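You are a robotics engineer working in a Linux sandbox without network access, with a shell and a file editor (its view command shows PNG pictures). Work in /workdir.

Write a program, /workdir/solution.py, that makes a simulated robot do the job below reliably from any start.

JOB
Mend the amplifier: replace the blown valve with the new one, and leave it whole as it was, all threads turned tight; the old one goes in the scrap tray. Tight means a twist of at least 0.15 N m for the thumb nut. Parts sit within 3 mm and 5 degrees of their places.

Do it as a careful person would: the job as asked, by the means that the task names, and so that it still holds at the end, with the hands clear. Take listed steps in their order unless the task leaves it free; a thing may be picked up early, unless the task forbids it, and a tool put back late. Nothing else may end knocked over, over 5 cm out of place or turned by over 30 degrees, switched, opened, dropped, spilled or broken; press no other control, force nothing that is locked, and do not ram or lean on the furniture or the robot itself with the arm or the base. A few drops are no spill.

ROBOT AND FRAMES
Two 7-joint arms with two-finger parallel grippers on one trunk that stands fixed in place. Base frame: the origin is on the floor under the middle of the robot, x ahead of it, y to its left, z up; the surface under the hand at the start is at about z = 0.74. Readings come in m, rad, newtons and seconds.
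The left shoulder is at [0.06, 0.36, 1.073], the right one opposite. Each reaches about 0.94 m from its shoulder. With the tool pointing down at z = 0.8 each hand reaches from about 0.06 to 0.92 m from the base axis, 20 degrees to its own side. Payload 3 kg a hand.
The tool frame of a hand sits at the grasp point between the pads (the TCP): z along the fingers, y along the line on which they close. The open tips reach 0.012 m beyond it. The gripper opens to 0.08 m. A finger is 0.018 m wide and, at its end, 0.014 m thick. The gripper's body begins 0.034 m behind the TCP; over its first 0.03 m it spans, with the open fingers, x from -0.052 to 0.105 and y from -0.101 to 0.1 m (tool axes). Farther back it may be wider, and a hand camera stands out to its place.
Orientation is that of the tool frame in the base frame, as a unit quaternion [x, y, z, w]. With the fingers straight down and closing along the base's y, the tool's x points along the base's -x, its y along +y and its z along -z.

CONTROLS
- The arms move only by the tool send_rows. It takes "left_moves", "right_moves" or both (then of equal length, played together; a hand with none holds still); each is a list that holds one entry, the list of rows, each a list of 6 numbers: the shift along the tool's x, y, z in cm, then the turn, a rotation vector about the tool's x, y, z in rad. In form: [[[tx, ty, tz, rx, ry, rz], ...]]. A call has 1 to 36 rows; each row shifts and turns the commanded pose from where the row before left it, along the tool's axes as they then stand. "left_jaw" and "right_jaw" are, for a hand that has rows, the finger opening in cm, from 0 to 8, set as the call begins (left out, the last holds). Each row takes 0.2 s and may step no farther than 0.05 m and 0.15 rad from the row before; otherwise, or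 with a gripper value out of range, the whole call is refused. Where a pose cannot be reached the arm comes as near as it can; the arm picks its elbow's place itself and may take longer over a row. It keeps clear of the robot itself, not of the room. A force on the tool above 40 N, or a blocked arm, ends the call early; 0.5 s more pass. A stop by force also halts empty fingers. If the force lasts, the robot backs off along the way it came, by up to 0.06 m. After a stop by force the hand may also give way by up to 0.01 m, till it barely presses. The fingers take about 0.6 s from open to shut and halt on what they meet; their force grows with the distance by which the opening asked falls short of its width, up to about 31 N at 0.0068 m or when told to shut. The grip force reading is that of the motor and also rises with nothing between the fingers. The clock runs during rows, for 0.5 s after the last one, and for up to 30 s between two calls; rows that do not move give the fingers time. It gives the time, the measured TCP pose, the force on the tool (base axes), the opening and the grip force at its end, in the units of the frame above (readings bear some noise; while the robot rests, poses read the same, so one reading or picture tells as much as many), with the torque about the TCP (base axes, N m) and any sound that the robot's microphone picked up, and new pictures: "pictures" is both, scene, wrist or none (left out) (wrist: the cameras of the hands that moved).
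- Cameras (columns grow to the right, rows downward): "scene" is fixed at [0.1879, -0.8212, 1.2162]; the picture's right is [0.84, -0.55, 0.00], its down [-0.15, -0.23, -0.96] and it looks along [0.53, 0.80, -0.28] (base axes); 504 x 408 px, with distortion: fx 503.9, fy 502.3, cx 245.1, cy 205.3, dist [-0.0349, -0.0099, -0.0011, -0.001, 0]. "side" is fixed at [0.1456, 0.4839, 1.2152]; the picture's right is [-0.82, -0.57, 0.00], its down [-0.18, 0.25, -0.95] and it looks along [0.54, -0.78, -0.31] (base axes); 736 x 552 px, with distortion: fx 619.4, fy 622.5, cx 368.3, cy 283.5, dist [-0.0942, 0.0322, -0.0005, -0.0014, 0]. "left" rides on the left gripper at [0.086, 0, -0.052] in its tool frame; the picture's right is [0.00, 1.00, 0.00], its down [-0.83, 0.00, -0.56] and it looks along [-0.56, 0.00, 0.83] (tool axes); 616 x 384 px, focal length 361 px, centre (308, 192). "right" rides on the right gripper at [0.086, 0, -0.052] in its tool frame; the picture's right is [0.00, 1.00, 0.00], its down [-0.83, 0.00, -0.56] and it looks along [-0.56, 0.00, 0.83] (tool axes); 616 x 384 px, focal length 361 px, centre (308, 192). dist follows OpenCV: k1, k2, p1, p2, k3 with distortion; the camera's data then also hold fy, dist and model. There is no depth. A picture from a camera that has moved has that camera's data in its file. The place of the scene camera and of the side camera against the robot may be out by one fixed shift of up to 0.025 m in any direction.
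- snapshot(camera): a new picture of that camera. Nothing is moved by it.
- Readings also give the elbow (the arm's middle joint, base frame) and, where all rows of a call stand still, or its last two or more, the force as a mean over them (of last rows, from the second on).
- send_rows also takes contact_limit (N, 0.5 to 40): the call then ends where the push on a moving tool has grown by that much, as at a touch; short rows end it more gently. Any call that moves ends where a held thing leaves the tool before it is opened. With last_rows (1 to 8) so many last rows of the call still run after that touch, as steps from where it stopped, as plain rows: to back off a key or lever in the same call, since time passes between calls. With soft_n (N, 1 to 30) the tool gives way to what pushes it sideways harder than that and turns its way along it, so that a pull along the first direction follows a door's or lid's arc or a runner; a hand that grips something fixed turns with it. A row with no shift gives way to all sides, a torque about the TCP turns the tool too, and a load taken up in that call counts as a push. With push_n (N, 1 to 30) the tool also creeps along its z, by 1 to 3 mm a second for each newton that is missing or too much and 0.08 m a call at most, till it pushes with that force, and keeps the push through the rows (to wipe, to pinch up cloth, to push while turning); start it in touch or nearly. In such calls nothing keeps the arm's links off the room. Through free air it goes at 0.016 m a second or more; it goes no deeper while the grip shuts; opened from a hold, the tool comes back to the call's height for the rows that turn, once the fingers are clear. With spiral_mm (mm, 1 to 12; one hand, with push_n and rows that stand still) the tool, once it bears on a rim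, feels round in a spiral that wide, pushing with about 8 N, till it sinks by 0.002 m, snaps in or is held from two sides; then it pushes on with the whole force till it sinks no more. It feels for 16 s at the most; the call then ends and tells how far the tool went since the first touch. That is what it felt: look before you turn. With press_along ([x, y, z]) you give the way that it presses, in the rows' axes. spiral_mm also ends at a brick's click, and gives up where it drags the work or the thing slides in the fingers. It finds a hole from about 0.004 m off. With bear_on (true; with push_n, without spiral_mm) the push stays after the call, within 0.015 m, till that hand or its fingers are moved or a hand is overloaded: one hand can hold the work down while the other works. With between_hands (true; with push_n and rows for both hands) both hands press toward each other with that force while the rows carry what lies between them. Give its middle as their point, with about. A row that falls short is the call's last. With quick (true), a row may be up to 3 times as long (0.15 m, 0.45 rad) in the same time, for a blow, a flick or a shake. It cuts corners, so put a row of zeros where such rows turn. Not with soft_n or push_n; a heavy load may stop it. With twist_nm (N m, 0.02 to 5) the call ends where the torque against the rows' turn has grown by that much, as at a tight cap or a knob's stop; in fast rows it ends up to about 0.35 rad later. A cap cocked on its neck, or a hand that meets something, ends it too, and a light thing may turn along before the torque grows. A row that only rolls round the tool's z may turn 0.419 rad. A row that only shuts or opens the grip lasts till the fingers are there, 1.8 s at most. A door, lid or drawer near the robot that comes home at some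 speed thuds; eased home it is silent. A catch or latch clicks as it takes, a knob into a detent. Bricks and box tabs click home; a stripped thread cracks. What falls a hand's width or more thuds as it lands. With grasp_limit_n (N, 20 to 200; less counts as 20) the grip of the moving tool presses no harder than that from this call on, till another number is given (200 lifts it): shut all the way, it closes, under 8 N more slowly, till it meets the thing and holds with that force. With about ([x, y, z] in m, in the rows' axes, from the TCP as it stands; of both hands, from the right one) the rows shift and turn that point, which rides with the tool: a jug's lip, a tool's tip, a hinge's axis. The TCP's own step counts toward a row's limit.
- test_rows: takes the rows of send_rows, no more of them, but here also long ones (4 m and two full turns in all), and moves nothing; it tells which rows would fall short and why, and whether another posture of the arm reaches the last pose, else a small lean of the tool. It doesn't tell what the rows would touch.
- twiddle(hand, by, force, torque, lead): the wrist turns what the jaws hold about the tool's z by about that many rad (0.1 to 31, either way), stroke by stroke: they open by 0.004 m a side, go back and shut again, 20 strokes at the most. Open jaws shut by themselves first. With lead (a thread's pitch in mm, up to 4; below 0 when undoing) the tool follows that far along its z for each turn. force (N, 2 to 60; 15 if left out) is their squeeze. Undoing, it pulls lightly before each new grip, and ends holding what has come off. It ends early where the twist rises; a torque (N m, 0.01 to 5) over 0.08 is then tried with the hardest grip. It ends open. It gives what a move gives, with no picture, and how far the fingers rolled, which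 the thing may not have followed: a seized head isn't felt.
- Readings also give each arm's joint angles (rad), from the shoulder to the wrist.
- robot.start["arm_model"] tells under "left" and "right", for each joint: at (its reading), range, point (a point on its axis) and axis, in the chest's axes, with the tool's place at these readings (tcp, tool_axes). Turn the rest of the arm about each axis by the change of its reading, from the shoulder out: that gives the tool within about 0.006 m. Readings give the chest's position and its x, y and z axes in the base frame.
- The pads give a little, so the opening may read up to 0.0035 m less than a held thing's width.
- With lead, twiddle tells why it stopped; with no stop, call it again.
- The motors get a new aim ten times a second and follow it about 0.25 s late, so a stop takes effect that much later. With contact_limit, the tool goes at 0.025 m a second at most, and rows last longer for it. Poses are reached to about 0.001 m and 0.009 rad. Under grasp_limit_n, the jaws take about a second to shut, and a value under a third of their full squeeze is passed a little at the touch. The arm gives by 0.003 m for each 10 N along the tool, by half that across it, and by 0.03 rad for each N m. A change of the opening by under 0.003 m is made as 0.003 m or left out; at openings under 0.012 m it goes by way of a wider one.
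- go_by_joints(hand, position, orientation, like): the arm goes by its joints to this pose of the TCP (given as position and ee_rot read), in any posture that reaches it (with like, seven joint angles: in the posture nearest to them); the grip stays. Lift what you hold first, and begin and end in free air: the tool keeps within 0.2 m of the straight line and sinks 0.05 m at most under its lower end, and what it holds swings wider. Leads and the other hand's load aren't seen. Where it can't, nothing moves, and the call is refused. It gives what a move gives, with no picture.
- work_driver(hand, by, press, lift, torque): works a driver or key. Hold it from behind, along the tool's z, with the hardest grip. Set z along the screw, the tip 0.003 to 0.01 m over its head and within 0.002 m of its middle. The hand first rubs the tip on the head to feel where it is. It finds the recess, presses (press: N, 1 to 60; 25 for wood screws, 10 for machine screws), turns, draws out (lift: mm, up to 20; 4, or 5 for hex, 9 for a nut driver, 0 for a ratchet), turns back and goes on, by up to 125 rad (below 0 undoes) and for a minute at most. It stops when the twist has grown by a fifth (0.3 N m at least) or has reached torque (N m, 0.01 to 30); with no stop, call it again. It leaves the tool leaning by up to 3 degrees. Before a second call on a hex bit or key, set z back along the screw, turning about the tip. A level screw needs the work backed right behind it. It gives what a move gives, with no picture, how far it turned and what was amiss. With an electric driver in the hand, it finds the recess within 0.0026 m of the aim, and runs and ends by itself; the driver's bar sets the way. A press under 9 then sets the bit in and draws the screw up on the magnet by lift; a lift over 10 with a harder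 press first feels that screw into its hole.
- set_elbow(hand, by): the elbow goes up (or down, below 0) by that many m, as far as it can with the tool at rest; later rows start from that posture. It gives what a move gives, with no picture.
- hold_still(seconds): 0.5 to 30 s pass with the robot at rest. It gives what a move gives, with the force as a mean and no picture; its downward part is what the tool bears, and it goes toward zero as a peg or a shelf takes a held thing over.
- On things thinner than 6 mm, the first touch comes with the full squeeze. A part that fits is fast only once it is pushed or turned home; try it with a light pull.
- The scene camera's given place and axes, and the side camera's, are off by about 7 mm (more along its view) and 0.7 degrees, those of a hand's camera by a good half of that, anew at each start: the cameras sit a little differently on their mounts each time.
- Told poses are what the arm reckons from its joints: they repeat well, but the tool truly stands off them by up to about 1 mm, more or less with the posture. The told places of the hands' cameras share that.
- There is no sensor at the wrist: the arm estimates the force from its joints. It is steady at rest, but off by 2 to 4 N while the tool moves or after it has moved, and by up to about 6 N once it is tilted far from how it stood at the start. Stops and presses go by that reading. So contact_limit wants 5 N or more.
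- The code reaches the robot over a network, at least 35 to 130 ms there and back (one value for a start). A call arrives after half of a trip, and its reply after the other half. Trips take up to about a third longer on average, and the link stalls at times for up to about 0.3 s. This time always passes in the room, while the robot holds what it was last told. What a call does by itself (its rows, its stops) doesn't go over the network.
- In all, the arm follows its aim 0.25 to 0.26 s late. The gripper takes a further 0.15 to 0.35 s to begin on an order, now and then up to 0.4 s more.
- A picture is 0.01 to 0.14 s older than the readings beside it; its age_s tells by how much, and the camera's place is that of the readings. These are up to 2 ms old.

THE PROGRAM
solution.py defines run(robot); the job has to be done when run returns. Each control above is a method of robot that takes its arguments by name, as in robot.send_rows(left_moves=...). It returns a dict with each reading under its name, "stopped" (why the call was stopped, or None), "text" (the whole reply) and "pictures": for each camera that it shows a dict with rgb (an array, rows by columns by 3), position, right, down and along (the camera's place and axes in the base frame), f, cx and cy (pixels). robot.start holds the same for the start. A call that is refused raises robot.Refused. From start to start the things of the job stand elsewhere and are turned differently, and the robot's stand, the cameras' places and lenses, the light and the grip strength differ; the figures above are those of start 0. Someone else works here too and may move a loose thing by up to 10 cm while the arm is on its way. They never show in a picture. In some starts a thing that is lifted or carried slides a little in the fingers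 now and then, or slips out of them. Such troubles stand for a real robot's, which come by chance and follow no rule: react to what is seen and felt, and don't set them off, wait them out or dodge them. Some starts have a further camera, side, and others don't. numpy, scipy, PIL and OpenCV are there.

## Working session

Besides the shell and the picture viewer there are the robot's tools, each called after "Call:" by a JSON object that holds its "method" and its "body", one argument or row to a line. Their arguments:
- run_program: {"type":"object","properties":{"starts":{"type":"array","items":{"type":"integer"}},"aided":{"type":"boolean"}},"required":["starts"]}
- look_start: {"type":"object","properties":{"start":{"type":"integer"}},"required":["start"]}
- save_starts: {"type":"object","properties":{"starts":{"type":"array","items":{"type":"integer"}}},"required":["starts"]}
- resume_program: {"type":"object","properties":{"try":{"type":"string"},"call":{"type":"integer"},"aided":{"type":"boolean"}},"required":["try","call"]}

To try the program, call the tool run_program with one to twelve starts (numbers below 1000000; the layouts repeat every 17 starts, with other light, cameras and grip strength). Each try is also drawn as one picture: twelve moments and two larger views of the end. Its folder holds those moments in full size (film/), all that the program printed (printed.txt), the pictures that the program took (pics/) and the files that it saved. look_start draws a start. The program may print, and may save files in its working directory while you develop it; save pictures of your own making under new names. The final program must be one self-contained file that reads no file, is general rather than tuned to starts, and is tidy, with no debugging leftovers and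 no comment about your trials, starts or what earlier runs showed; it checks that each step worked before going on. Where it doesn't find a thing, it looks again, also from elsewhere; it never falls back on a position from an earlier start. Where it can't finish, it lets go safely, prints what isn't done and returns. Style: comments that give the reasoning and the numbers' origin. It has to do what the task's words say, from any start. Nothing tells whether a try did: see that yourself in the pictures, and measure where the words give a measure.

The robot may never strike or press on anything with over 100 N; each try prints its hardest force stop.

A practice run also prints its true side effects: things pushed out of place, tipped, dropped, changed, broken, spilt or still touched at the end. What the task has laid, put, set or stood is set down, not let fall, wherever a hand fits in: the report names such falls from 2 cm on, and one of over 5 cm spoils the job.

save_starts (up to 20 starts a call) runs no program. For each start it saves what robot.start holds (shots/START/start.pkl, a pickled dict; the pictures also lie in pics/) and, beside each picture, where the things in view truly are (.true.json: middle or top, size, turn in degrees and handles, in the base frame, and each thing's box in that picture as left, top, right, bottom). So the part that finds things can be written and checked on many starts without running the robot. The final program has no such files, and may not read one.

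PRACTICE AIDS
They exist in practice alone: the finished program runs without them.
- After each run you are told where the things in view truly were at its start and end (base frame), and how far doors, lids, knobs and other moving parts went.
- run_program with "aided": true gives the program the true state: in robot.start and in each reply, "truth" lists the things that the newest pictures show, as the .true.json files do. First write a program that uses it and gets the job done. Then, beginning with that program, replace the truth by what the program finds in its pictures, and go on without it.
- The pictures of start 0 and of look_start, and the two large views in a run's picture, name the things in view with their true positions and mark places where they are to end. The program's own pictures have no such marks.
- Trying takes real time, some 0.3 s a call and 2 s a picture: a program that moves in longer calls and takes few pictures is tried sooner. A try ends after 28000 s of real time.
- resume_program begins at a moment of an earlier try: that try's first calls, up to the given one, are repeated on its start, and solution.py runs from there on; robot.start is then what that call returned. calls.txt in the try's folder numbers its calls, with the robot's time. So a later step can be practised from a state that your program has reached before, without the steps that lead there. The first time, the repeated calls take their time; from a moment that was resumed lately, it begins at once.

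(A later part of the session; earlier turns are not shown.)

```bash
cd /workdir && ls && wc -l main.py solution.py && diff main.py solution.py | head -200
```

```text
__pycache__
dev.py
e1.py
e10.py
e11.py
e12.py
e13.py
e14.py
e15.py
e16.py
e17.py
e2.py
e3.py
e4.py
e5.py
e6.py
e7.py
e8.py
e9.py
ed.py
exp2.py
exp3.py
exp4.py
exp_slip.py
g60.pkl
geo.py
job_part.py
lg.sh
lib.py
main.py
main_020.py
main_022.py
main_026.py
main_030.py
main_031.py
main_032.py
main_036.py
main_041.py
main_042.py
main_046.py
main_048.py
main_056.py
main_060.py
main_062.py
main_073.py
marks.pkl
marks2.pkl
motion.py
mount0.npy
pics
reach.py
rep.sh
replay.py
runs
sheet.py
shots
slips.py
solution.py
start0
stub_doup.py
stub_rim.py
stub_rim2.py
stub_seat.py
stub_speed.py
stub_toppled.py
summ.py
t1.py
t10.py
t11.py
t12.py
t13.py
t14.py
t15.py
t16.py
t17.py
t18.py
t19.py
t2.py
t20.py
t21.py
t22.py
t23.py
t24.py
t25.py
t26.py
t27.py
t28.py
t29.py
t3.py
t30.py
t31.py
t32.py
t33.py
t34.py
t35.py
t36.py
t37.py
t38.py
t39.py
t4.py
t42.py
t43.py
t44.py
t45.py
t46.py
t47.py
t48.py
t49.py
t49b.py
t49c.py
t5.py
t57.py
t57b.py
t58.py
t58b.py
t58c.py
t58d.py
t6.py
t60.py
t60b.py
t60c.py
t7.py
t8.py
t9.py
t_cal.py
t_col.py
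t_faces.py
t_free.py
t_m0.py
t_o.py
t_sp.py
v
vision.py
wrap.py
  1939 main.py
  1918 solution.py
  3857 total
41c41
< TRIES = 12  # for each step
---
> TRIES = 8  # for each step
869c869
<         self.felt = []  # where the gripper may have come down on one, on its way to the part in hand
---
>         self.felt = np.zeros((0, 3))  # where the gripper has come down on one
888c888
<         return np.vstack([self.amp(AMPLIFIER), *self.felt, *solids])
---
>         return np.vstack([self.amp(AMPLIFIER), self.felt, *solids])
1200,1209d1199
<     def look_round(self, hand, fell):
<         """Pictures of where a part fell, with the area to search; then of the bench round about, as it may tumble."""
<         target, heights = at(fell, BENCH + 0.05), np.arange(BENCH, fell[2] + 0.005, 0.008)
<         for distance, radius in ((0.33, 0.08), (0.42, 0.25)):
<             yield self.three_views(hand, target, distance), target, radius, heights
<         for place in (target + rz(k * PI / 3) @ (0.3, 0, 0) for k in (0, 1, -1, 2, -2, 3)):
<             if self.inland[self.cells(place[None])] > 0:
<                 with contextlib.suppress(Trouble):  # it is out of sight for either hand
<                     yield self.three_views(self.use(self.nearest(place)), place, 0.42), place, 0.2, [BENCH]
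< 
1213,1214c1203,1205
<         for views, target, radius, heights in self.look_round(hand, was.p):
<             hand = self.active
---
>         target, heights = at(was.p, BENCH + 0.05), np.arange(BENCH, was.p[2] + 0.005, 0.008)
>         for distance, radius in ((0.33, 0.08), (0.42, 0.25)):
>             views = self.three_views(hand, target, distance)
1285c1276
<         hand, grip, righting = self.come_over_toppled(pose)
---
>         hand, grip = self.come_over_toppled(pose)
1295,1296c1286
<             for goal in righting:
<                 hand.move(goal, 0.025)
---
>             hand.move(Pose(hand.aim.p, rz(pose.yaw) @ grip.R))
1321c1311
<         """Bring a hand over the toppled cage; gives that hand, its grip, and the poses that turn the cage upright."""
---
>         """Bring a hand over the toppled cage, leaning so that it can turn it upright; gives that hand and its grip."""
1327c1317,1318
<                 start = (pose @ grip).level(TURNING_HEIGHT).ahead(-0.02)
---
>                 above = (pose @ grip).level(TURNING_HEIGHT)
>                 way = above.ahead(-0.02), pose @ grip, above, Pose(above.p, rz(pose.yaw) @ grip.R)
1329,1332c1320,1323
<                 righting = hand.swing(start) and self.plan_righting(hand, pose, grip)
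<                 if righting:
<                     hand.move(start, jaw=0.08, exact=True)
<                     return hand, grip, righting
---
>                 rows = [row for a, b in zip(way, way[1:]) for row in hand.line(a, b, 0.05)]
>                 if hand.swing(way[0]) and hand.in_reach(rows):
>                     hand.move(way[0], jaw=0.08, exact=True)
>                     return hand, grip
1335,1345d1325
<     def plan_righting(self, hand, pose, grip):
<         """Where in the air the wrist can follow the turn: right there, or else drawn in or swung round a little."""
<         above = (pose @ grip).level(TURNING_HEIGHT)
<         for swing, inward in itertools.product((0, 0.8, -0.8), (0, 0.1, -0.1, 0.2, 0.3)):
<             lying = above.shifted(rz(hand.bearing(above.p)) @ (-inward, 0, 0)).turned(swing)
<             way = hand.aim, pose @ grip, above, lying, Pose(lying.p, rz(pose.yaw + swing) @ grip.R)
<             rows = [row for a, b in zip(way, way[1:]) for row in hand.line(a, b, 0.1)]
<             if (not inward or self.inland[self.cells(lying.p[None])] > 0.04) and hand.in_reach(rows):
<                 return way[-2:]
<         return None
< 
1411d1390
<             self.felt.clear()  # most of those places are free, so they must not bar the way for good
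1522c1501,1502
<             self.felt.append(hand.pose([(0, 0.09, -0.034), (0, -0.09, -0.034), (0.09, 0, -0.034)]))
---
>             ends = hand.pose([(0, 0.09, -0.034), (0, -0.09, -0.034), (0.09, 0, -0.034)])
>             self.felt = np.vstack([self.felt, ends])
1539d1518
<         self.felt.clear()
```

```bash
cd /workdir && cat wrap.py && cat stub_toppled.py && cat ed.py && ls runs | tail -30
```

```text
"""dev only: logs calls, saves pictures and truth"""
import sys,pickle,traceback,inspect,time,math
import numpy as np, cv2
import main
DROP=0
class Proxy:
    def __init__(s,robot):
        s.r=robot; s.start=robot.start; s.Refused=robot.Refused; s.n=0; s.log=open('log.txt','w',buffering=1); s.job=None; s.truth=[]; s.t=0; s.calls=0; s.q=None; s.k=0; s.dropped=-1; s.rng=np.random.default_rng(int(1e6*abs(robot.start['left_position'][0]*robot.start['right_position'][1]))+int(time.time())%1000)
    def where(s):
        out=[]; f=sys._getframe(2)
        while f:
            if f.f_code.co_filename.endswith('main.py') and f.f_code.co_name not in('call','send','run','<lambda>','<genexpr>'): out.append(f.f_code.co_name)
            f=f.f_back
        return '>'.join(out[::-1])
    def drop(s,name,w,kw):
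        "stress test: let go of the load in mid-carry"
        if not DROP or name!='send_rows' or not('carry' in w or w.endswith('lift>move')) or s.dropped==s.k: return
        h='left' if 'left_moves' in kw else 'right'; hh=[x for x in s.job.hands if x.name==h][0]; part=hh.load; rows=kw[h+'_moves'][0]
        if not part or not part.face or len(rows)<2 or s.rng.random()>DROP*(0.4 if 'lift' in w else 1)*(0.3 if part.name=='cage' else 1): return
        s.dropped=s.k; k=int(s.rng.integers(0,len(rows))); go=lambda r,**o:s.r.send_rows(**{h+'_moves':[r]},**o)
        if k: go(rows[:k]); s.calls+=1
        go(rows[k:k+3],**{h+'_jaw':100*part.width+0.5}); s.calls+=1
        rep=dict(go([[0]*6],**{h+'_jaw':0})); rep['stopped']='the held thing left the tool'
        T=[t for t in rep.get('truth') or [] if t['name']==kind(part)]
        print('    DROP',part.name,rep[h+'_position'],w[-22:],[(t['centre'],t['tilt']) for t in T],file=s.log)
        return rep
    def __getattr__(s,name):
        def f(**kw):
            s.calls+=1; w=s.where()
            try: rep=s.drop(name,w,kw) or getattr(s.r,name)(**kw)
            except s.Refused as x: print(f'#{s.calls} REFUSED',w,name,x,kw.get('position'),file=s.log); raise
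            if name=='test_rows':
                if 'every row' not in rep['text']: print(f'#{s.calls} REACH',w,rep['text'][:200],file=s.log)
                return rep
            s.t=rep.get('t',s.t)
            if name=='snapshot':
                cam=kw['camera']; p=dict(rep['pictures'][cam]); s.truth=rep.get('truth') or []
                p['png']=cv2.imencode('.png',p.pop('rgb'))[1]; p['truth']=s.truth; p['where']=w; p['t']=s.t; p['call']=s.calls
                if cam in('left','right'):
                    h=[h for h in s.job.hands if h.name==cam][0]
                    p.update(tcp=h.pose.p,R=h.pose.R,opening=h.read('opening'),hand=cam,mount=h.mount,load=h.load and h.load.name,held=h.load and (h.load.held.p,h.load.held.R),amp=h.amp and (h.amp.p,h.amp.R))
                fn=f"p{s.n:03d}_{cam}_{'-'.join(w.split('>')[:-1][-2:])}.pkl"; s.n+=1
                pickle.dump(p,open(fn,'wb')); print(f'#{s.calls} t={s.t:.0f} PIC {fn}',file=s.log)
                return rep
            h=kw.get('hand') or ('left' if 'left_moves' in kw else 'right'); g=lambda k:rep.get(f'{h}_{k}')
            P=main.Pose(g('position'),main.Rotation.from_quat(g('ee_rot')).as_matrix())
            ex=' | '.join(l for l in rep['text'].split('\n') if not l.startswith(('left','right','chest','t:','stops so')))
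            ex=ex.replace("the force on the tool changed by as much as was asked; the commanded pose now lies on the row's line, as far along as the tool got",'touch')
            o=' '.join(f"{k.split('_')[-1] if 'jaw' in k else k}={round(v,2) if isinstance(v,float) else v}" for k,v in kw.items() if not k.endswith('moves') and k!='hand')
            print(f"#{s.calls} t={s.t:.0f} {h[0]} {w} {o or ''} p={g('position')} yaw={P.yaw:.3f} q7={g('joint angles')[6]:.2f} q={','.join(f'{x:.1f}' for x in g('joint angles')[:6])} el={g('elbow')[2]:.2f} F={g('ft_force')} Tz={g('torque')[2]} o={g('opening')} g={g('finger_force')} {ex[:300]}",file=s.log)
            if 'do_up' in w and (name=='twiddle' or w.endswith('stroke')):
                T=[t for t in rep.get('truth') or [] if t['name']=='thumb nut']
                if T: t=min(T,key=lambda t:np.linalg.norm(t['centre']-P.p)); print('    NUT',t['centre'],t['yaw'],t['tilt'],file=s.log)
            hh=[x for x in s.job.hands if x.name==h][0]; part=hh.load
            T=[t for t in rep.get('truth') or [] if part and t['name']==kind(part)]
            if T:
                t=min(T,key=lambda t:np.linalg.norm(t['centre']-P.p)); q=P.inv()(np.array(t['centre']))*1e3; tilt=t['tilt']-math.degrees(P.tilt)
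                if s.q is None or s.q[0] is not getattr(part,"first_held",part): s.q=(getattr(part,"first_held",part),q,tilt)
                elif np.linalg.norm(q-s.q[1])>2.2 or abs(tilt-s.q[2])>2.5:
                    print(f'    SLID {part.name} #{s.calls} {w[-40:]} z={P.p[2]:.3f} d={(q-s.q[1]).round(1).tolist()} tilt {s.q[2]:.0f}->{tilt:.0f} o={g("opening")}',file=s.log); s.q=(getattr(part,"first_held",part),q,tilt)
            return rep
        return f
KIND={'nut':'thumb nut','cage':'valve cage','retainer':'valve retainer','blown valve':'blown valve','new valve':'valve','scrap tray':'scrap tray'}
def kind(part): return KIND['nut' if part.name.endswith('nut') else part.name]
def compare(px,part,pose):
    hz={'thumb nut':.007,'valve cage':.0745,'valve retainer':.004,'valve':.046,'blown valve':.046,'scrap tray':.0175}[kind(part)]
    c=pose((0,0,hz)); T=[t for t in px.truth if t['name']==kind(part)]
    out=f'{part.name} at {c.round(4).tolist()} yaw {math.degrees(pose.yaw):.1f} tilt {math.degrees(pose.tilt):.1f}'
    if T:
        t=min(T,key=lambda t:np.linalg.norm(t['centre']-c)); out+=f" ERR {((c-t['centre'])*1e3).round(1).tolist()} yaw {main.wrap(math.degrees(pose.yaw)-t['yaw']-90,360):.1f} truetilt {t['tilt']}"
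    return out
def attach(px):
    J=main.Job; say=lambda *a:print('   ',*a,file=px.log)
    def after(name,fn):
        if not hasattr(J,name): return
        raw=J.__dict__[name]; st=isinstance(raw,staticmethod); old=raw.__func__ if st else raw
        def new(*a,**k):
            r=old(*a,**k)
            try: fn(r,*(a if st else a[1:]),**k)
            except Exception: traceback.print_exc(file=px.log)
            return r
        setattr(J,name,staticmethod(new) if st else new)
    init=J.__init__
    def newinit(s,robot): px.job=s; init(s,robot)
    J.__init__=newinit
    after('sight',lambda r,view,part,*a,**k:say('SIGHT',compare(px,part,r)+(' UPTURNED' if part.face is main.UPTURNED else '') if r else f'{part.name} none; truth '+str([(t['centre'],t['tilt']) for t in px.truth if t['name']==kind(part)])))
    def held(tag):
        def f(r,hand,part,*a,**k):
            d=part.held@part.first_held.inv()
            say(tag,r,compare(px,part,hand.pose@part.held),f'sup0 {part.first_seen.support:.2f} slid',(d.p*1e3).round(1).tolist(),np.degrees(main.Pose().turn_to(d)).round(1).tolist())
        return f
    sih=J.__dict__['seen_in_hand'].__func__
    def newsih(view,hand,part,*a):
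        r=sih(view,hand,part,*a)
        if not hand.load: say('HOLD',compare(px,part,hand.pose@part.held),f'sup0 {r.support:.2f}')
        return r
    J.seen_in_hand=staticmethod(newsih)
    after('check_tray',lambda r:say('NOTE tray',px.job.doubts,[(t['centre'],t['tilt']) for t in px.truth if t['name'] in('blown valve','scrap tray')]))
    after('see_panel',lambda r,hand:say('PANEL',r and (((hand.amp.inv()@r).p*1e3).round(1).tolist(),round(math.degrees(r.yaw-hand.amp.yaw),2),round(float(r.support),2),round(float(r.score),2))))
    after('check_hold',held('CHECK'))
    after('find_fallen',lambda r,hand,part:say('FALLEN',compare(px,part,part.pose)))
    after('read_mark',lambda r,hand,part:say('MARK',compare(px,part,part.pose)))
    after('calibrate',lambda r,hand:say('CAL',hand.name,(hand.mount*1e3).round(1).tolist(),hand.amp.p.round(4).tolist(),round(math.degrees(hand.amp.yaw),2),[t['centre'] for t in px.truth if t['name']=='valve cage']))
    after('free_spot',lambda r,part,*a:say('SPOT',part.name,r.p.round(3).tolist(),round(r.yaw,2)))
    oldatt=J.attempt
    def attempt(s,step):
        C=lambda p:p and main.Pose(p.p,p.R)
        st=dict(hands=[dict(mount=h.mount,amp=C(h.amp),panel=C(h.panel)) for h in s.hands],job=dict(amp=C(s.amp),bare=s.bare,inland=s.inland,clutter=s.clutter),
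                parts=[dict(pose=C(p.pose),seat=C(p.seat),spot=C(p.spot),seated=p.seated,risen=p.risen,lost=p.lost) for p in s.parts],active=s.hands.index(s.active),k=px.k)
        pickle.dump(st,open(f'state{px.k:02d}.st','wb')); say('STEP',px.k,s.steps()[px.k%15][0],'after call',px.calls); px.k+=1
        return oldatt(s,step)
    J.attempt=attempt
    oldinit=Exception.__init__
    def tinit(s,*a): oldinit(s,*a); say('TROUBLE',*a)
    main.Trouble.__init__=main.Slipped.__init__=tinit
def resume(robot,path,patch=None,n=99):
    "go on from a saved step"
    st=pickle.load(open(path,'rb')); init=main.Job.__init__; steps=main.Job.steps; first=[True]
    def newinit(s,robot):
        init(s,robot); s.__dict__.update(st['job']); s.active=s.hands[st['active']]; robot.k=st['k']
        for o,d in zip(s.hands+s.parts,st['hands']+st['parts']): o.__dict__.update(d)
        if patch: patch(s)
    def newsteps(s):
        k=st['k'] if first[0] else 0; m=n if first[0] else 99; first[0]=False; return steps(s)[k:k+m]
    main.Job.__init__=newinit; main.Job.steps=newsteps; run(robot)
def run(robot):
    px=Proxy(robot); attach(px); t0=time.process_time()
    try: main.run(px)
    except Exception: traceback.print_exc(file=px.log); print(traceback.format_exc()[-300:])
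    print(f'cpu {time.process_time()-t0:.0f}',file=px.log)
    try:
        for c in('scene',): px.snapshot(camera=c)
    except Exception: pass
import sys; sys.path.insert(0,'/workdir')
import wrap, main, numpy as np
CASES=[('046_start222',3,'left',(0.44,0.49),3),('031_start9',3,'right',(0.603,0.057),3),('031_start11',3,'right',(0.3695,0.2299),3),('032_start12',3,'left',(0.5061,0.2687),3)]
def run(robot):
    def off(c): return main.apart(robot.start[c[2]+'_position'],c[3])
    name,k,h,_,i=min(CASES,key=off); print(name,robot.start[h+'_position'])
    def patch(j):
        j.active=j.hands[h=='right']; p=j.parts[i]; p.seated=False; p.lost=True
        p.pose=main.Pose(main.at(robot.start[h+'_position'],0.96))
    wrap.resume(robot,f'/workdir/runs/{name}/state{k:02d}.st',patch,1)
class Ed:
    def __init__(s,f='main.py'): s.f=f; s.s=open(f).read()
    def rep(s,a,b,n=1):
        assert s.s.count(a)==n,(a,s.s.count(a)); s.s=s.s.replace(a,b)
    def between(s,a,b,new):
        "replace from the start of a up to (not including) b"
        assert s.s.count(a)==1,(a,s.s.count(a)); i=s.s.index(a); j=s.s.index(b,i+len(a)); s.s=s.s[:i]+new+s.s[j:]
    def save(s): compile(s.s,s.f,'exec'); open(s.f,'w').write(s.s)
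071_start0
071_start12
071_start13
071_start14
071_start16
071_start2
071_start3
071_start4
071_start7
071_start9
072_start0
072_start12
072_start14
072_start16
072_start2
072_start3
072_start7
072_start9
073_start248
073_start249
073_start250
073_start251
073_start252
073_start253
073_start254
073_start255
073_start256
073_start257
073_start258
073_start259
```

```bash
cd /workdir && sed -n 1,420p main.py
```

```text
"""Replace an amplifier's blown valve, in the order that its leaflet gives.

Off come the two cage nuts, the cage, the retainer's nut and the retainer; the valve with the white
top is laid in the scrap tray; the spare goes in with its mark to the front; all goes back on.
Lengths are in m, angles in rad. The parts' sizes are their own; every place is found in pictures.
"""
import contextlib
import functools
import itertools
import math

import cv2
import numpy as np
from scipy.optimize import least_squares
from scipy.spatial import KDTree
from scipy.spatial.transform import Rotation

PI = math.pi
UP = np.array([0.0, 0.0, 1.0])
DOWN = np.diag([-1.0, 1.0, -1.0])  # the tool's axes with the fingers down, closing along y
CAMERA = np.array([0.086, 0, -0.052])  # in the tool's frame

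# The amplifier. Its frame lies on the bench under the middle of the cage, its front towards -x.
BENCH = 0.74
FRONT = -0.041
CHASSIS_TOP = 0.050
CAGE_TOP = 0.175
RETAINER_SEAT = 0.140
VALVE_SEAT = 0.0515  # where the spigot of a seated valve ends
STUD_Y = 0.101
SOCKET_Y = 0.045
THREAD = 0.006  # six turns of thread, under 4 mm of plain tip
PITCH = 0.001
TRAY_FLOOR = 0.004
SPARE_FOOT = BENCH + 0.008  # the spigot hangs in the holder's hole

NEAR, REACH = 0.33, 0.77  # level distances from a shoulder, fingers down, with 3 cm in hand
ELBOW_HEIGHT = 1.35  # with the upper arm about upright
WRIST_MIDDLE = -0.785  # of the last joint's range
STROKE = 4.7  # leaves that joint 0.5 rad at either end
TRIES = 12  # for each step


class Trouble(Exception):
    """A step did not work out."""


class Slipped(Exception):
    """The part is no longer between the fingers."""


# ---------------------------------------------------------------------------- geometry

def turn(vector):
    return Rotation.from_rotvec(vector).as_matrix()


def rz(angle):
    return turn([0, 0, angle])


def wrap(angle, period=2 * PI):
    return (angle + period / 2) % period - period / 2


def at(xy, z):
    return np.array([xy[0], xy[1], z], float)


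def apart(a, b):
    """Level distance."""
    return math.hypot(a[0] - b[0], a[1] - b[1])


def ramp(x, zero, one):
    return np.clip((x - zero) / (one - zero), 0, 1).astype(np.float32)


class Pose:
    """A place and a set of axes; called on points, it takes them into the outer frame."""

    def __init__(self, p=(0, 0, 0), R=np.eye(3)):
        self.p, self.R = np.array(p, float), R

    def __call__(self, points):
        return self.p + np.asarray(points) @ self.R.T

    def __matmul__(self, other):
        return Pose(self(other.p), self.R @ other.R)

    def inv(self):
        return Pose(-self.R.T @ self.p, self.R.T)

    def nudged(self, six):
        return self @ Pose(six[:3], turn(six[3:]))

    def ahead(self, distance):
        return self @ Pose((0, 0, distance))

    def shifted(self, way):
        return Pose(self.p + way, self.R)

    def raised(self, height):
        return self.shifted(height * UP)

    def level(self, z):
        return Pose(at(self.p, z), self.R)

    def turned(self, angle):
        return Pose(self.p, rz(angle) @ self.R)

    def turn_to(self, other):
        return Rotation.from_matrix(self.R.T @ other.R).as_rotvec()

    @property
    def yaw(self):
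        return math.atan2(-self.R[0, 1], self.R[1, 1])

    @property
    def tilt(self):
        return math.acos(min(1.0, abs(self.R[2, 2])))


def tool(p, yaw, lean=0.0):
    """At yaw 0 the camera is on the robot's side; a lean lifts the camera's side."""
    return Pose(p, rz(yaw) @ turn([0, lean, 0]) @ DOWN)


def watching(target, yaw, distance, slant=0.59):
    """The upright tool pose whose camera sees the target this far off the plumb line (0.59: its axis)."""
    pose = tool((0, 0, 0), yaw)
    sight = np.array([-math.sin(slant), 0, math.cos(slant)])
    return Pose(target - pose(CAMERA + distance * sight), pose.R)


def outline(width, length, r=0.0, centre=(0, 0), step=0.002):
    """Evenly spaced points round a rectangle with corners of radius r."""
    points = []
    for k, (sx, sy) in enumerate(((1, 1), (-1, 1), (-1, -1), (1, -1))):
        a = (k + np.linspace(0, 1, 16)) * PI / 2
        points += zip(sx * (width / 2 - r) + r * np.cos(a), sy * (length / 2 - r) + r * np.sin(a))
    points = np.array(points + points[:1])
    run = np.r_[0, np.cumsum(np.linalg.norm(np.diff(points, axis=0), axis=1))]
    n = 4 * round(run[-1] / step / 4)
    return np.stack([np.interp((np.arange(n) + 0.5) * run[-1] / n, run, c) for c in points.T], 1) + centre


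def circle(diameter, centre=(0, 0), step=0.002):
    return outline(diameter, diameter, diameter / 2, centre, step)


def stacked(xy, heights):
    return np.array([at(p, z) for z in heights for p in xy])


def block(width, length, top, centre=(0, 0)):
    """Points that fill an upright block, 1 cm apart, for keeping the gripper off it."""
    axes = [np.linspace(a, b, 1 + math.ceil((b - a) / 0.01))
            for a, b in ((-width / 2, width / 2), (-length / 2, length / 2), (0, top))]
    return np.stack(np.meshgrid(*axes), -1).reshape(-1, 3) + at(centre, 0)


# ---------------------------------------------------------------------------- seeing

class View:
    """A hand camera's picture, with the camera's place put right by its measured mounting error."""

    def __init__(self, picture, mount):
        self.rgb = picture["rgb"].astype(np.float32)
        self.told = Pose(picture["position"], np.array([picture[k] for k in ("right", "down", "along")]).T)
        self.camera = self.told.nudged(mount)
        self.f, self.centre = picture["f"], np.array([picture["cx"], picture["cy"]])
        # Ratios of the channels do not change with the light's strength.
        logs = np.log(cv2.GaussianBlur(self.rgb, (0, 0), 1) + 3)
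        self.rg, self.gb = logs[..., 0] - logs[..., 1], logs[..., 1] - logs[..., 2]
        self.light = np.exp(logs[..., 1])
        self.usable = np.ones_like(self.light)

    def hide(self, points):
        """Leave out the part of the picture that a thing with these corners covers."""
        hull = cv2.convexHull(np.round(self.project(points)).astype(np.int32))
        cv2.fillConvexPoly(self.usable, hull, 0)

    def project(self, points):
        q = (np.asarray(points) - self.camera.p) @ self.camera.R
        return self.centre + self.f * q[..., :2] / np.maximum(q[..., 2:], 1e-3)

    def sample(self, image, pixels):
        grid = np.asarray(pixels, np.float32)
        if grid.ndim == 2:
            return self.sample(image, grid[None])[0]
        return cv2.remap(image, grid[..., 0], grid[..., 1], cv2.INTER_LINEAR)


def brass(view):
    """Brass has far less blue than green (log ratio near 1.1; the wooden bench has 0.35)."""
    return ramp(view.gb - 0.5 * view.rg, 0.22, 0.4)


def red(view):
    return ramp(view.rg - view.gb, 0.1, 0.3)


def dark_grey(view):
    return ramp(view.light, 160, 110) * ramp(view.rg + view.gb, 0.6, 0.4)


def beech(view):
    return ramp(view.rg, 0.15, 0.27) * ramp(view.rg, 0.65, 0.55) * ramp(view.gb, 0.8, 0.6) * ramp(view.light, 35, 55)


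def wiry(view):
    """Dark lines that are under 9 pixels wide."""
    return ramp(cv2.morphologyEx(np.log(view.rgb.max(2) + 10), cv2.MORPH_BLACKHAT, np.ones((9, 9))), 0.1, 0.6)


class Face:
    """The flat top of a thing: its outline and holes at a height over its foot, and its colour."""

    def __init__(self, height, colour, period, cell, *loops, edges=None, proof=0.55):
        self.height, self.colour, self.period, self.cell, self.loops = height, colour, period, cell, loops
        self.proof = proof  # the support from which a find is believed
        self.edges = edges or (lambda eye: (self.points, self.tangents))  # as seen from a place
        xy = np.vstack(loops)
        along = np.vstack([np.roll(loop, -1, 0) - np.roll(loop, 1, 0) for loop in loops])
        self.points = np.c_[xy, np.full(len(xy), height)]
        self.tangents = np.c_[along / np.linalg.norm(along, axis=1, keepdims=True), np.zeros(len(xy))]
        self.radius = np.linalg.norm(xy, axis=1).max()

    def kernels(self, yaw):
        """Templates for the colour within and for the edges' direction (as doubled angles)."""
        k, R = math.ceil(self.radius / self.cell) + 1, rz(yaw)[:2, :2]
        inside, cos, sin = np.zeros((3, 2 * k + 1, 2 * k + 1), np.float32)
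        cv2.fillPoly(inside, [np.round(loop @ R.T / self.cell + k)[:, ::-1].astype(np.int32) for loop in self.loops], 1)
        cells = tuple(np.round(self.points[:, :2] @ R.T / self.cell + k).astype(int).T)
        a = 2 * (np.arctan2(self.tangents[:, 1], self.tangents[:, 0]) + yaw)
        np.add.at(cos, cells, -np.cos(a) / len(a))
        np.add.at(sin, cells, -np.sin(a) / len(a))
        return inside / inside.sum(), cos, sin


def rim(diameter, z, eye=None):
    """The points and tangents of a level circle, or only of its part that faces the eye."""
    a = np.linspace(0, 2 * PI, round(3000 * diameter), endpoint=False)
    if eye is not None:
        a = math.atan2(eye[1], eye[0]) + np.linspace(-1.2, 1.2, 25)
    out = np.stack([np.cos(a), np.sin(a), 0 * a], 1)
    return diameter / 2 * out + z * UP, np.cross(UP, out)


def joined(*edges):
    return tuple(np.vstack(x) for x in zip(*edges))


# A nut is a knurled head 10 mm thick on a boss 4 mm high; one that has fallen may lie boss up.
HEAD, BOSS, HOLE = 0.0246, 0.014, 0.0064
NUT = Face(0.014, brass, 0, 0.001, circle(HEAD, step=0.001), circle(HOLE, step=0.001),
           edges=lambda eye: joined(rim(HEAD, 0.014), rim(HOLE, 0.014), rim(HEAD, 0.004, eye)))
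UPTURNED = Face(0.010, brass, 0, 0.001, circle(HEAD, step=0.001),
                edges=lambda eye: joined(rim(HEAD, 0.010), rim(HOLE, 0.014), rim(BOSS, 0.014), rim(HEAD, 0, eye)))
# Any two long parallel edges bear out two thirds of the cage's or the retainer's outline.
CAGE = Face(0.125, dark_grey, PI, 0.003, outline(0.066, 0.236, step=0.003),
            *(circle(0.007, (0, y)) for y in (-STUD_Y, STUD_Y)), proof=0.72)
RETAINER = Face(0.008, red, PI, 0.002, outline(0.034, 0.132), circle(0.007),
                *(circle(0.023, (0, y)) for y in (-SOCKET_Y, SOCKET_Y)), proof=0.65)
TRAY = Face(0.035, red, PI, 0.003, outline(0.13, 0.11, 0.012, step=0.003), proof=0.4)  # seen past a load
HOLDER = Face(0.022, beech, PI / 2, 0.002, outline(0.07, 0.07, 0.002))
DOME = np.array([0, 0, 0.078])  # the middle of a valve's top, which is a half ball
GLASS_R, BASE_R = 0.0143, 0.016


def valve_edges(eye):
    """What stands out of a valve whose glass is clear: its base with a lip, a mica disc, and its top."""
    towards = math.atan2(eye[1], eye[0])
    rims = (BASE_R - 0.0003, 0.0148), (BASE_R, 0.0338), (GLASS_R, 0.0745), (GLASS_R, DOME[2])
    parts = [rim(2 * r, z, eye) for r, z in rims]
    graze = math.acos(min(1.0, BASE_R / max(apart(eye, DOME), 1e-6)))
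    for a in (towards - graze, towards + graze):
        side = [[BASE_R * math.cos(a), BASE_R * math.sin(a), z] for z in np.linspace(0.017, 0.034, 12)]
        parts.append((np.array(side), np.tile(UP, (12, 1))))
    sight = (DOME - eye) / np.linalg.norm(DOME - eye)
    across = np.cross(sight, UP)
    across /= np.linalg.norm(across)
    a = np.linspace(0, PI, 36)[:, None]
    out = across * np.cos(a) + np.cross(across, sight) * np.sin(a)
    return joined(*parts, (DOME + GLASS_R * out, np.cross(sight, out)))


def held_cage_edges(eye):
    """From the hand only the plate's long sides show, and the foot of the handle's near end."""
    x = np.linspace(-0.004, 0.004, 16)
    end = np.stack([x, np.full(16, math.copysign(0.033, eye[1])), np.full(16, CAGE.height)], 1)
    near = (CAGE.points[:, 1] * np.sign(eye[1]) > -0.005) & (abs(CAGE.points[:, 1]) < 0.075)
    return np.vstack([CAGE.points[near], end]), np.vstack([CAGE.tangents[near], np.tile([1.0, 0, 0], (16, 1))])


def nearest_edges(view, points, tangents, reach):
    """For each point of a model, the plainest edge within reach pixels across it."""
    pixels = view.project(points)
    along = view.project(points + 1e-4 * tangents) - pixels
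    along /= np.linalg.norm(along, axis=1, keepdims=True) + 1e-12
    normal = along[:, ::-1] * [1, -1]
    steps = np.arange(-reach - 1.5, reach + 1.6, 0.5)
    line = pixels[:, None] + steps[:, None] * normal[:, None]
    profile = sum(view.sample(view.rgb, line + k * along[:, None]) for k in (-1, 0, 1)) / 3
    slope = np.linalg.norm(profile[:, 4:] - profile[:, :-4], axis=2)
    steps, before, peak, after = steps[3:-3], slope[:, :-2], slope[:, 1:-1], slope[:, 2:]
    peak = peak * (peak >= before) * (peak > after)
    best = np.arange(len(peak)), np.argmax(peak * np.exp(-0.5 * (steps / reach) ** 2), 1)
    before, peak, after = before[best], peak[best], after[best]
    offset = steps[best[1]] + 0.25 * np.clip((before - after) / np.minimum(before - 2 * peak + after, -1e-6), -1, 1)
    seen = np.minimum(view.sample(view.usable, line[:, 0]), view.sample(view.usable, line[:, -1])) > 0.99
    # Steps of under 3 grey levels are grain; from 20 on an edge is beyond doubt.
    return pixels + offset[:, None] * normal, normal, seen * ramp(peak, 3, 20), seen


def fit(views, edges, frame, play, local=Pose(), reaches=(5, 3, 2)):
    """Lay a model's edges on the pictures' by shifting and turning its frame.

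    play says how far each of the six motions is to be expected (0: not at all). The pose that
    is returned has support: the share of its edge points that the picture bears out.
    """
    play = np.array(play, float)
    basis = np.diag(play)[play > 0]
    x = np.zeros(len(basis))
    for reach in reaches:
        pose = frame.nudged(x @ basis) @ local
        models = [(view, *edges(pose.inv()(view.camera.p))) for view in views]
        matches = [nearest_edges(view, pose(points), tangents @ pose.R.T, reach) for view, points, tangents in models]
        pixels, normal, weight, seen = map(np.concatenate, zip(*matches))

        def miss(x):
            moved = frame.nudged(x @ basis) @ local
            return ((np.vstack([view.project(moved(points)) for view, points, _ in models]) - pixels) * normal).sum(1)

        error = miss(x)
        J = np.stack([(miss(x + 1e-3 * d) - error) * 1e3 for d in np.eye(len(x))], 1)
        for _ in range(4):
            w = weight / (1 + (error / (0.3 * reach)) ** 2)
            step = -np.linalg.solve(J.T * w @ J + np.eye(len(x)), J.T * w @ error + x)
            x, error = x + step, error + J @ step
    pose = frame.nudged(x @ basis) @ local
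    pose.support = (weight * (abs(error) < 1.2)).sum() / max(seen.sum(), 0.5 * len(seen))
    return pose


def search(view, face, centre, radius, count=4):
    """Poses of a face whose thing stands at centre's height within radius of it, the best first.

    The picture is redrawn as seen from straight above at the face's height, where the face has
    its true size and shape from whatever side the camera looks.
    """
    n = round((radius + face.radius) / face.cell) + 3
    axis = np.arange(-n, n + 1) * face.cell
    X, Y = np.meshgrid(axis + centre[0], axis + centre[1], indexing="ij")
    pixels = view.project(np.stack([X, Y, np.full_like(X, centre[2] + face.height)], -1))
    seen = cv2.erode(view.sample(view.usable, pixels), np.ones((3, 3)))
    top = cv2.GaussianBlur(view.sample(view.rgb, pixels), (0, 0), 0.8)
    gx, gy = cv2.Sobel(top, -1, 0, 1) / 4, cv2.Sobel(top, -1, 1, 0) / 4
    xx, yy, xy = (gx * gx).sum(2), (gy * gy).sum(2), (gx * gy).sum(2)
    weight = seen / (xx + yy + 14 ** 2)  # all edges well over 14 grey levels count alike
    maps = view.sample(face.colour(view), pixels) * seen, (xx - yy) * weight, 2 * xy * weight
    best, yaws = np.zeros((2, *seen.shape))
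    for yaw in np.arange(0, face.period, 1.5 * face.cell / face.radius) if face.period else [0]:
        kernels = face.kernels(yaw)
        colour, cos, sin, shown = (cv2.filter2D(m, -1, k, borderType=cv2.BORDER_CONSTANT)
                                   for m, k in zip((*maps, seen), (*kernels, kernels[0])))
        score = colour * (cos + sin) / np.maximum(shown, 0.65) ** 2  # a third may be out of sight
        yaws[score > best] = yaw
        best = np.maximum(best, score)
    best[np.hypot(X - centre[0], Y - centre[1]) > radius] = 0
    found = []
    for _ in range(count):
        i = np.unravel_index(best.argmax(), best.shape)
        if best[i] < (0.25 if face.period else 0.4):  # the large things are often partly hidden
            break
        pose = fit([view], face.edges, Pose((X[i], Y[i], centre[2]), rz(yaws[i])),
                   (0.01, 0.01, 0, 0, 0, 0.1 * bool(face.period)))
        pose.score, pose.face = best[i], face
        if pose.support > 0.5:
            found.append(pose)
        best[np.hypot(X - X[i], Y - Y[i]) < face.radius] = 0
    return found


def search_oblong(view, face, was, radius):
    """The pose of an oblong face within radius of where it was, or None.

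    Three quarters of a long outline still fit when it is shifted along its length, so places up to
    0.1 m farther off must fit worse. From close by too little may show for the search, but enough
    for the edges.
    """
    found = search(view, face, was.p, radius + 0.096)
    found += [fit([view], face.edges, was @ Pose((0, y, 0)), (0.002, 0.002, 0, 0, 0, 0.02), reaches=(8, 5, 3, 2))
              for y in 0.008 * np.arange(-12, 13)]
    best = max(found, key=lambda pose: pose.support - min(2 * apart(pose.p, was.p), 0.08))
    if best.support < face.proof or apart(best.p, was.p) > radius:
        return None
    return Pose(best.p, rz(was.yaw + wrap(best.yaw - was.yaw, PI)))  # a half turn looks the same


# For things that have toppled: sets of points, each with the colour that it shows or lacks, and its weight.
# The cage is seven rings of wire, 17 mm apart, on four posts under a plate.
WIRES = np.vstack([stacked(outline(0.063, 0.233, step=0.03), 0.003 + 0.017 * np.arange(7)),
                   stacked([*itertools.product((-0.0305, 0.0305), (-0.1155, 0.1155))], np.arange(0.005, 0.12, 0.008))])
CAGE_CUES = (WIRES, wiry, 0.75), (stacked(outline(0.04, 0.22, step=0.02), [0.1235]), dark_grey, 0.25)
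RETAINER_CUES = ((stacked(outline(0.031, 0.129, step=0.008), (0.001, 0.007)), red, 1),
                 (stacked(outline(0.042, 0.14, step=0.012), (-0.004, 0.012)), red, -0.5))


def search_toppled(views, cues, solid, centre, radius):
    """The pose of a thing that has rolled onto its long side, or None.

    All six motions are free, so this is a random search: the best guesses breed, with ever smaller
    changes and in ever sharper pictures. A guess is a place, a height over the bench, yaw, slope and roll.
    """
    random = np.random.default_rng(0)
    corners = np.array(list(itertools.product(*zip(solid.min(0), solid.max(0)))))
    middle, colours = corners.mean(0), [[colour(view) * view.usable for view in views] for _, colour, _ in cues]
    low = centre[0] - radius, centre[1] - radius, 0, -PI, -0.5, 0
```

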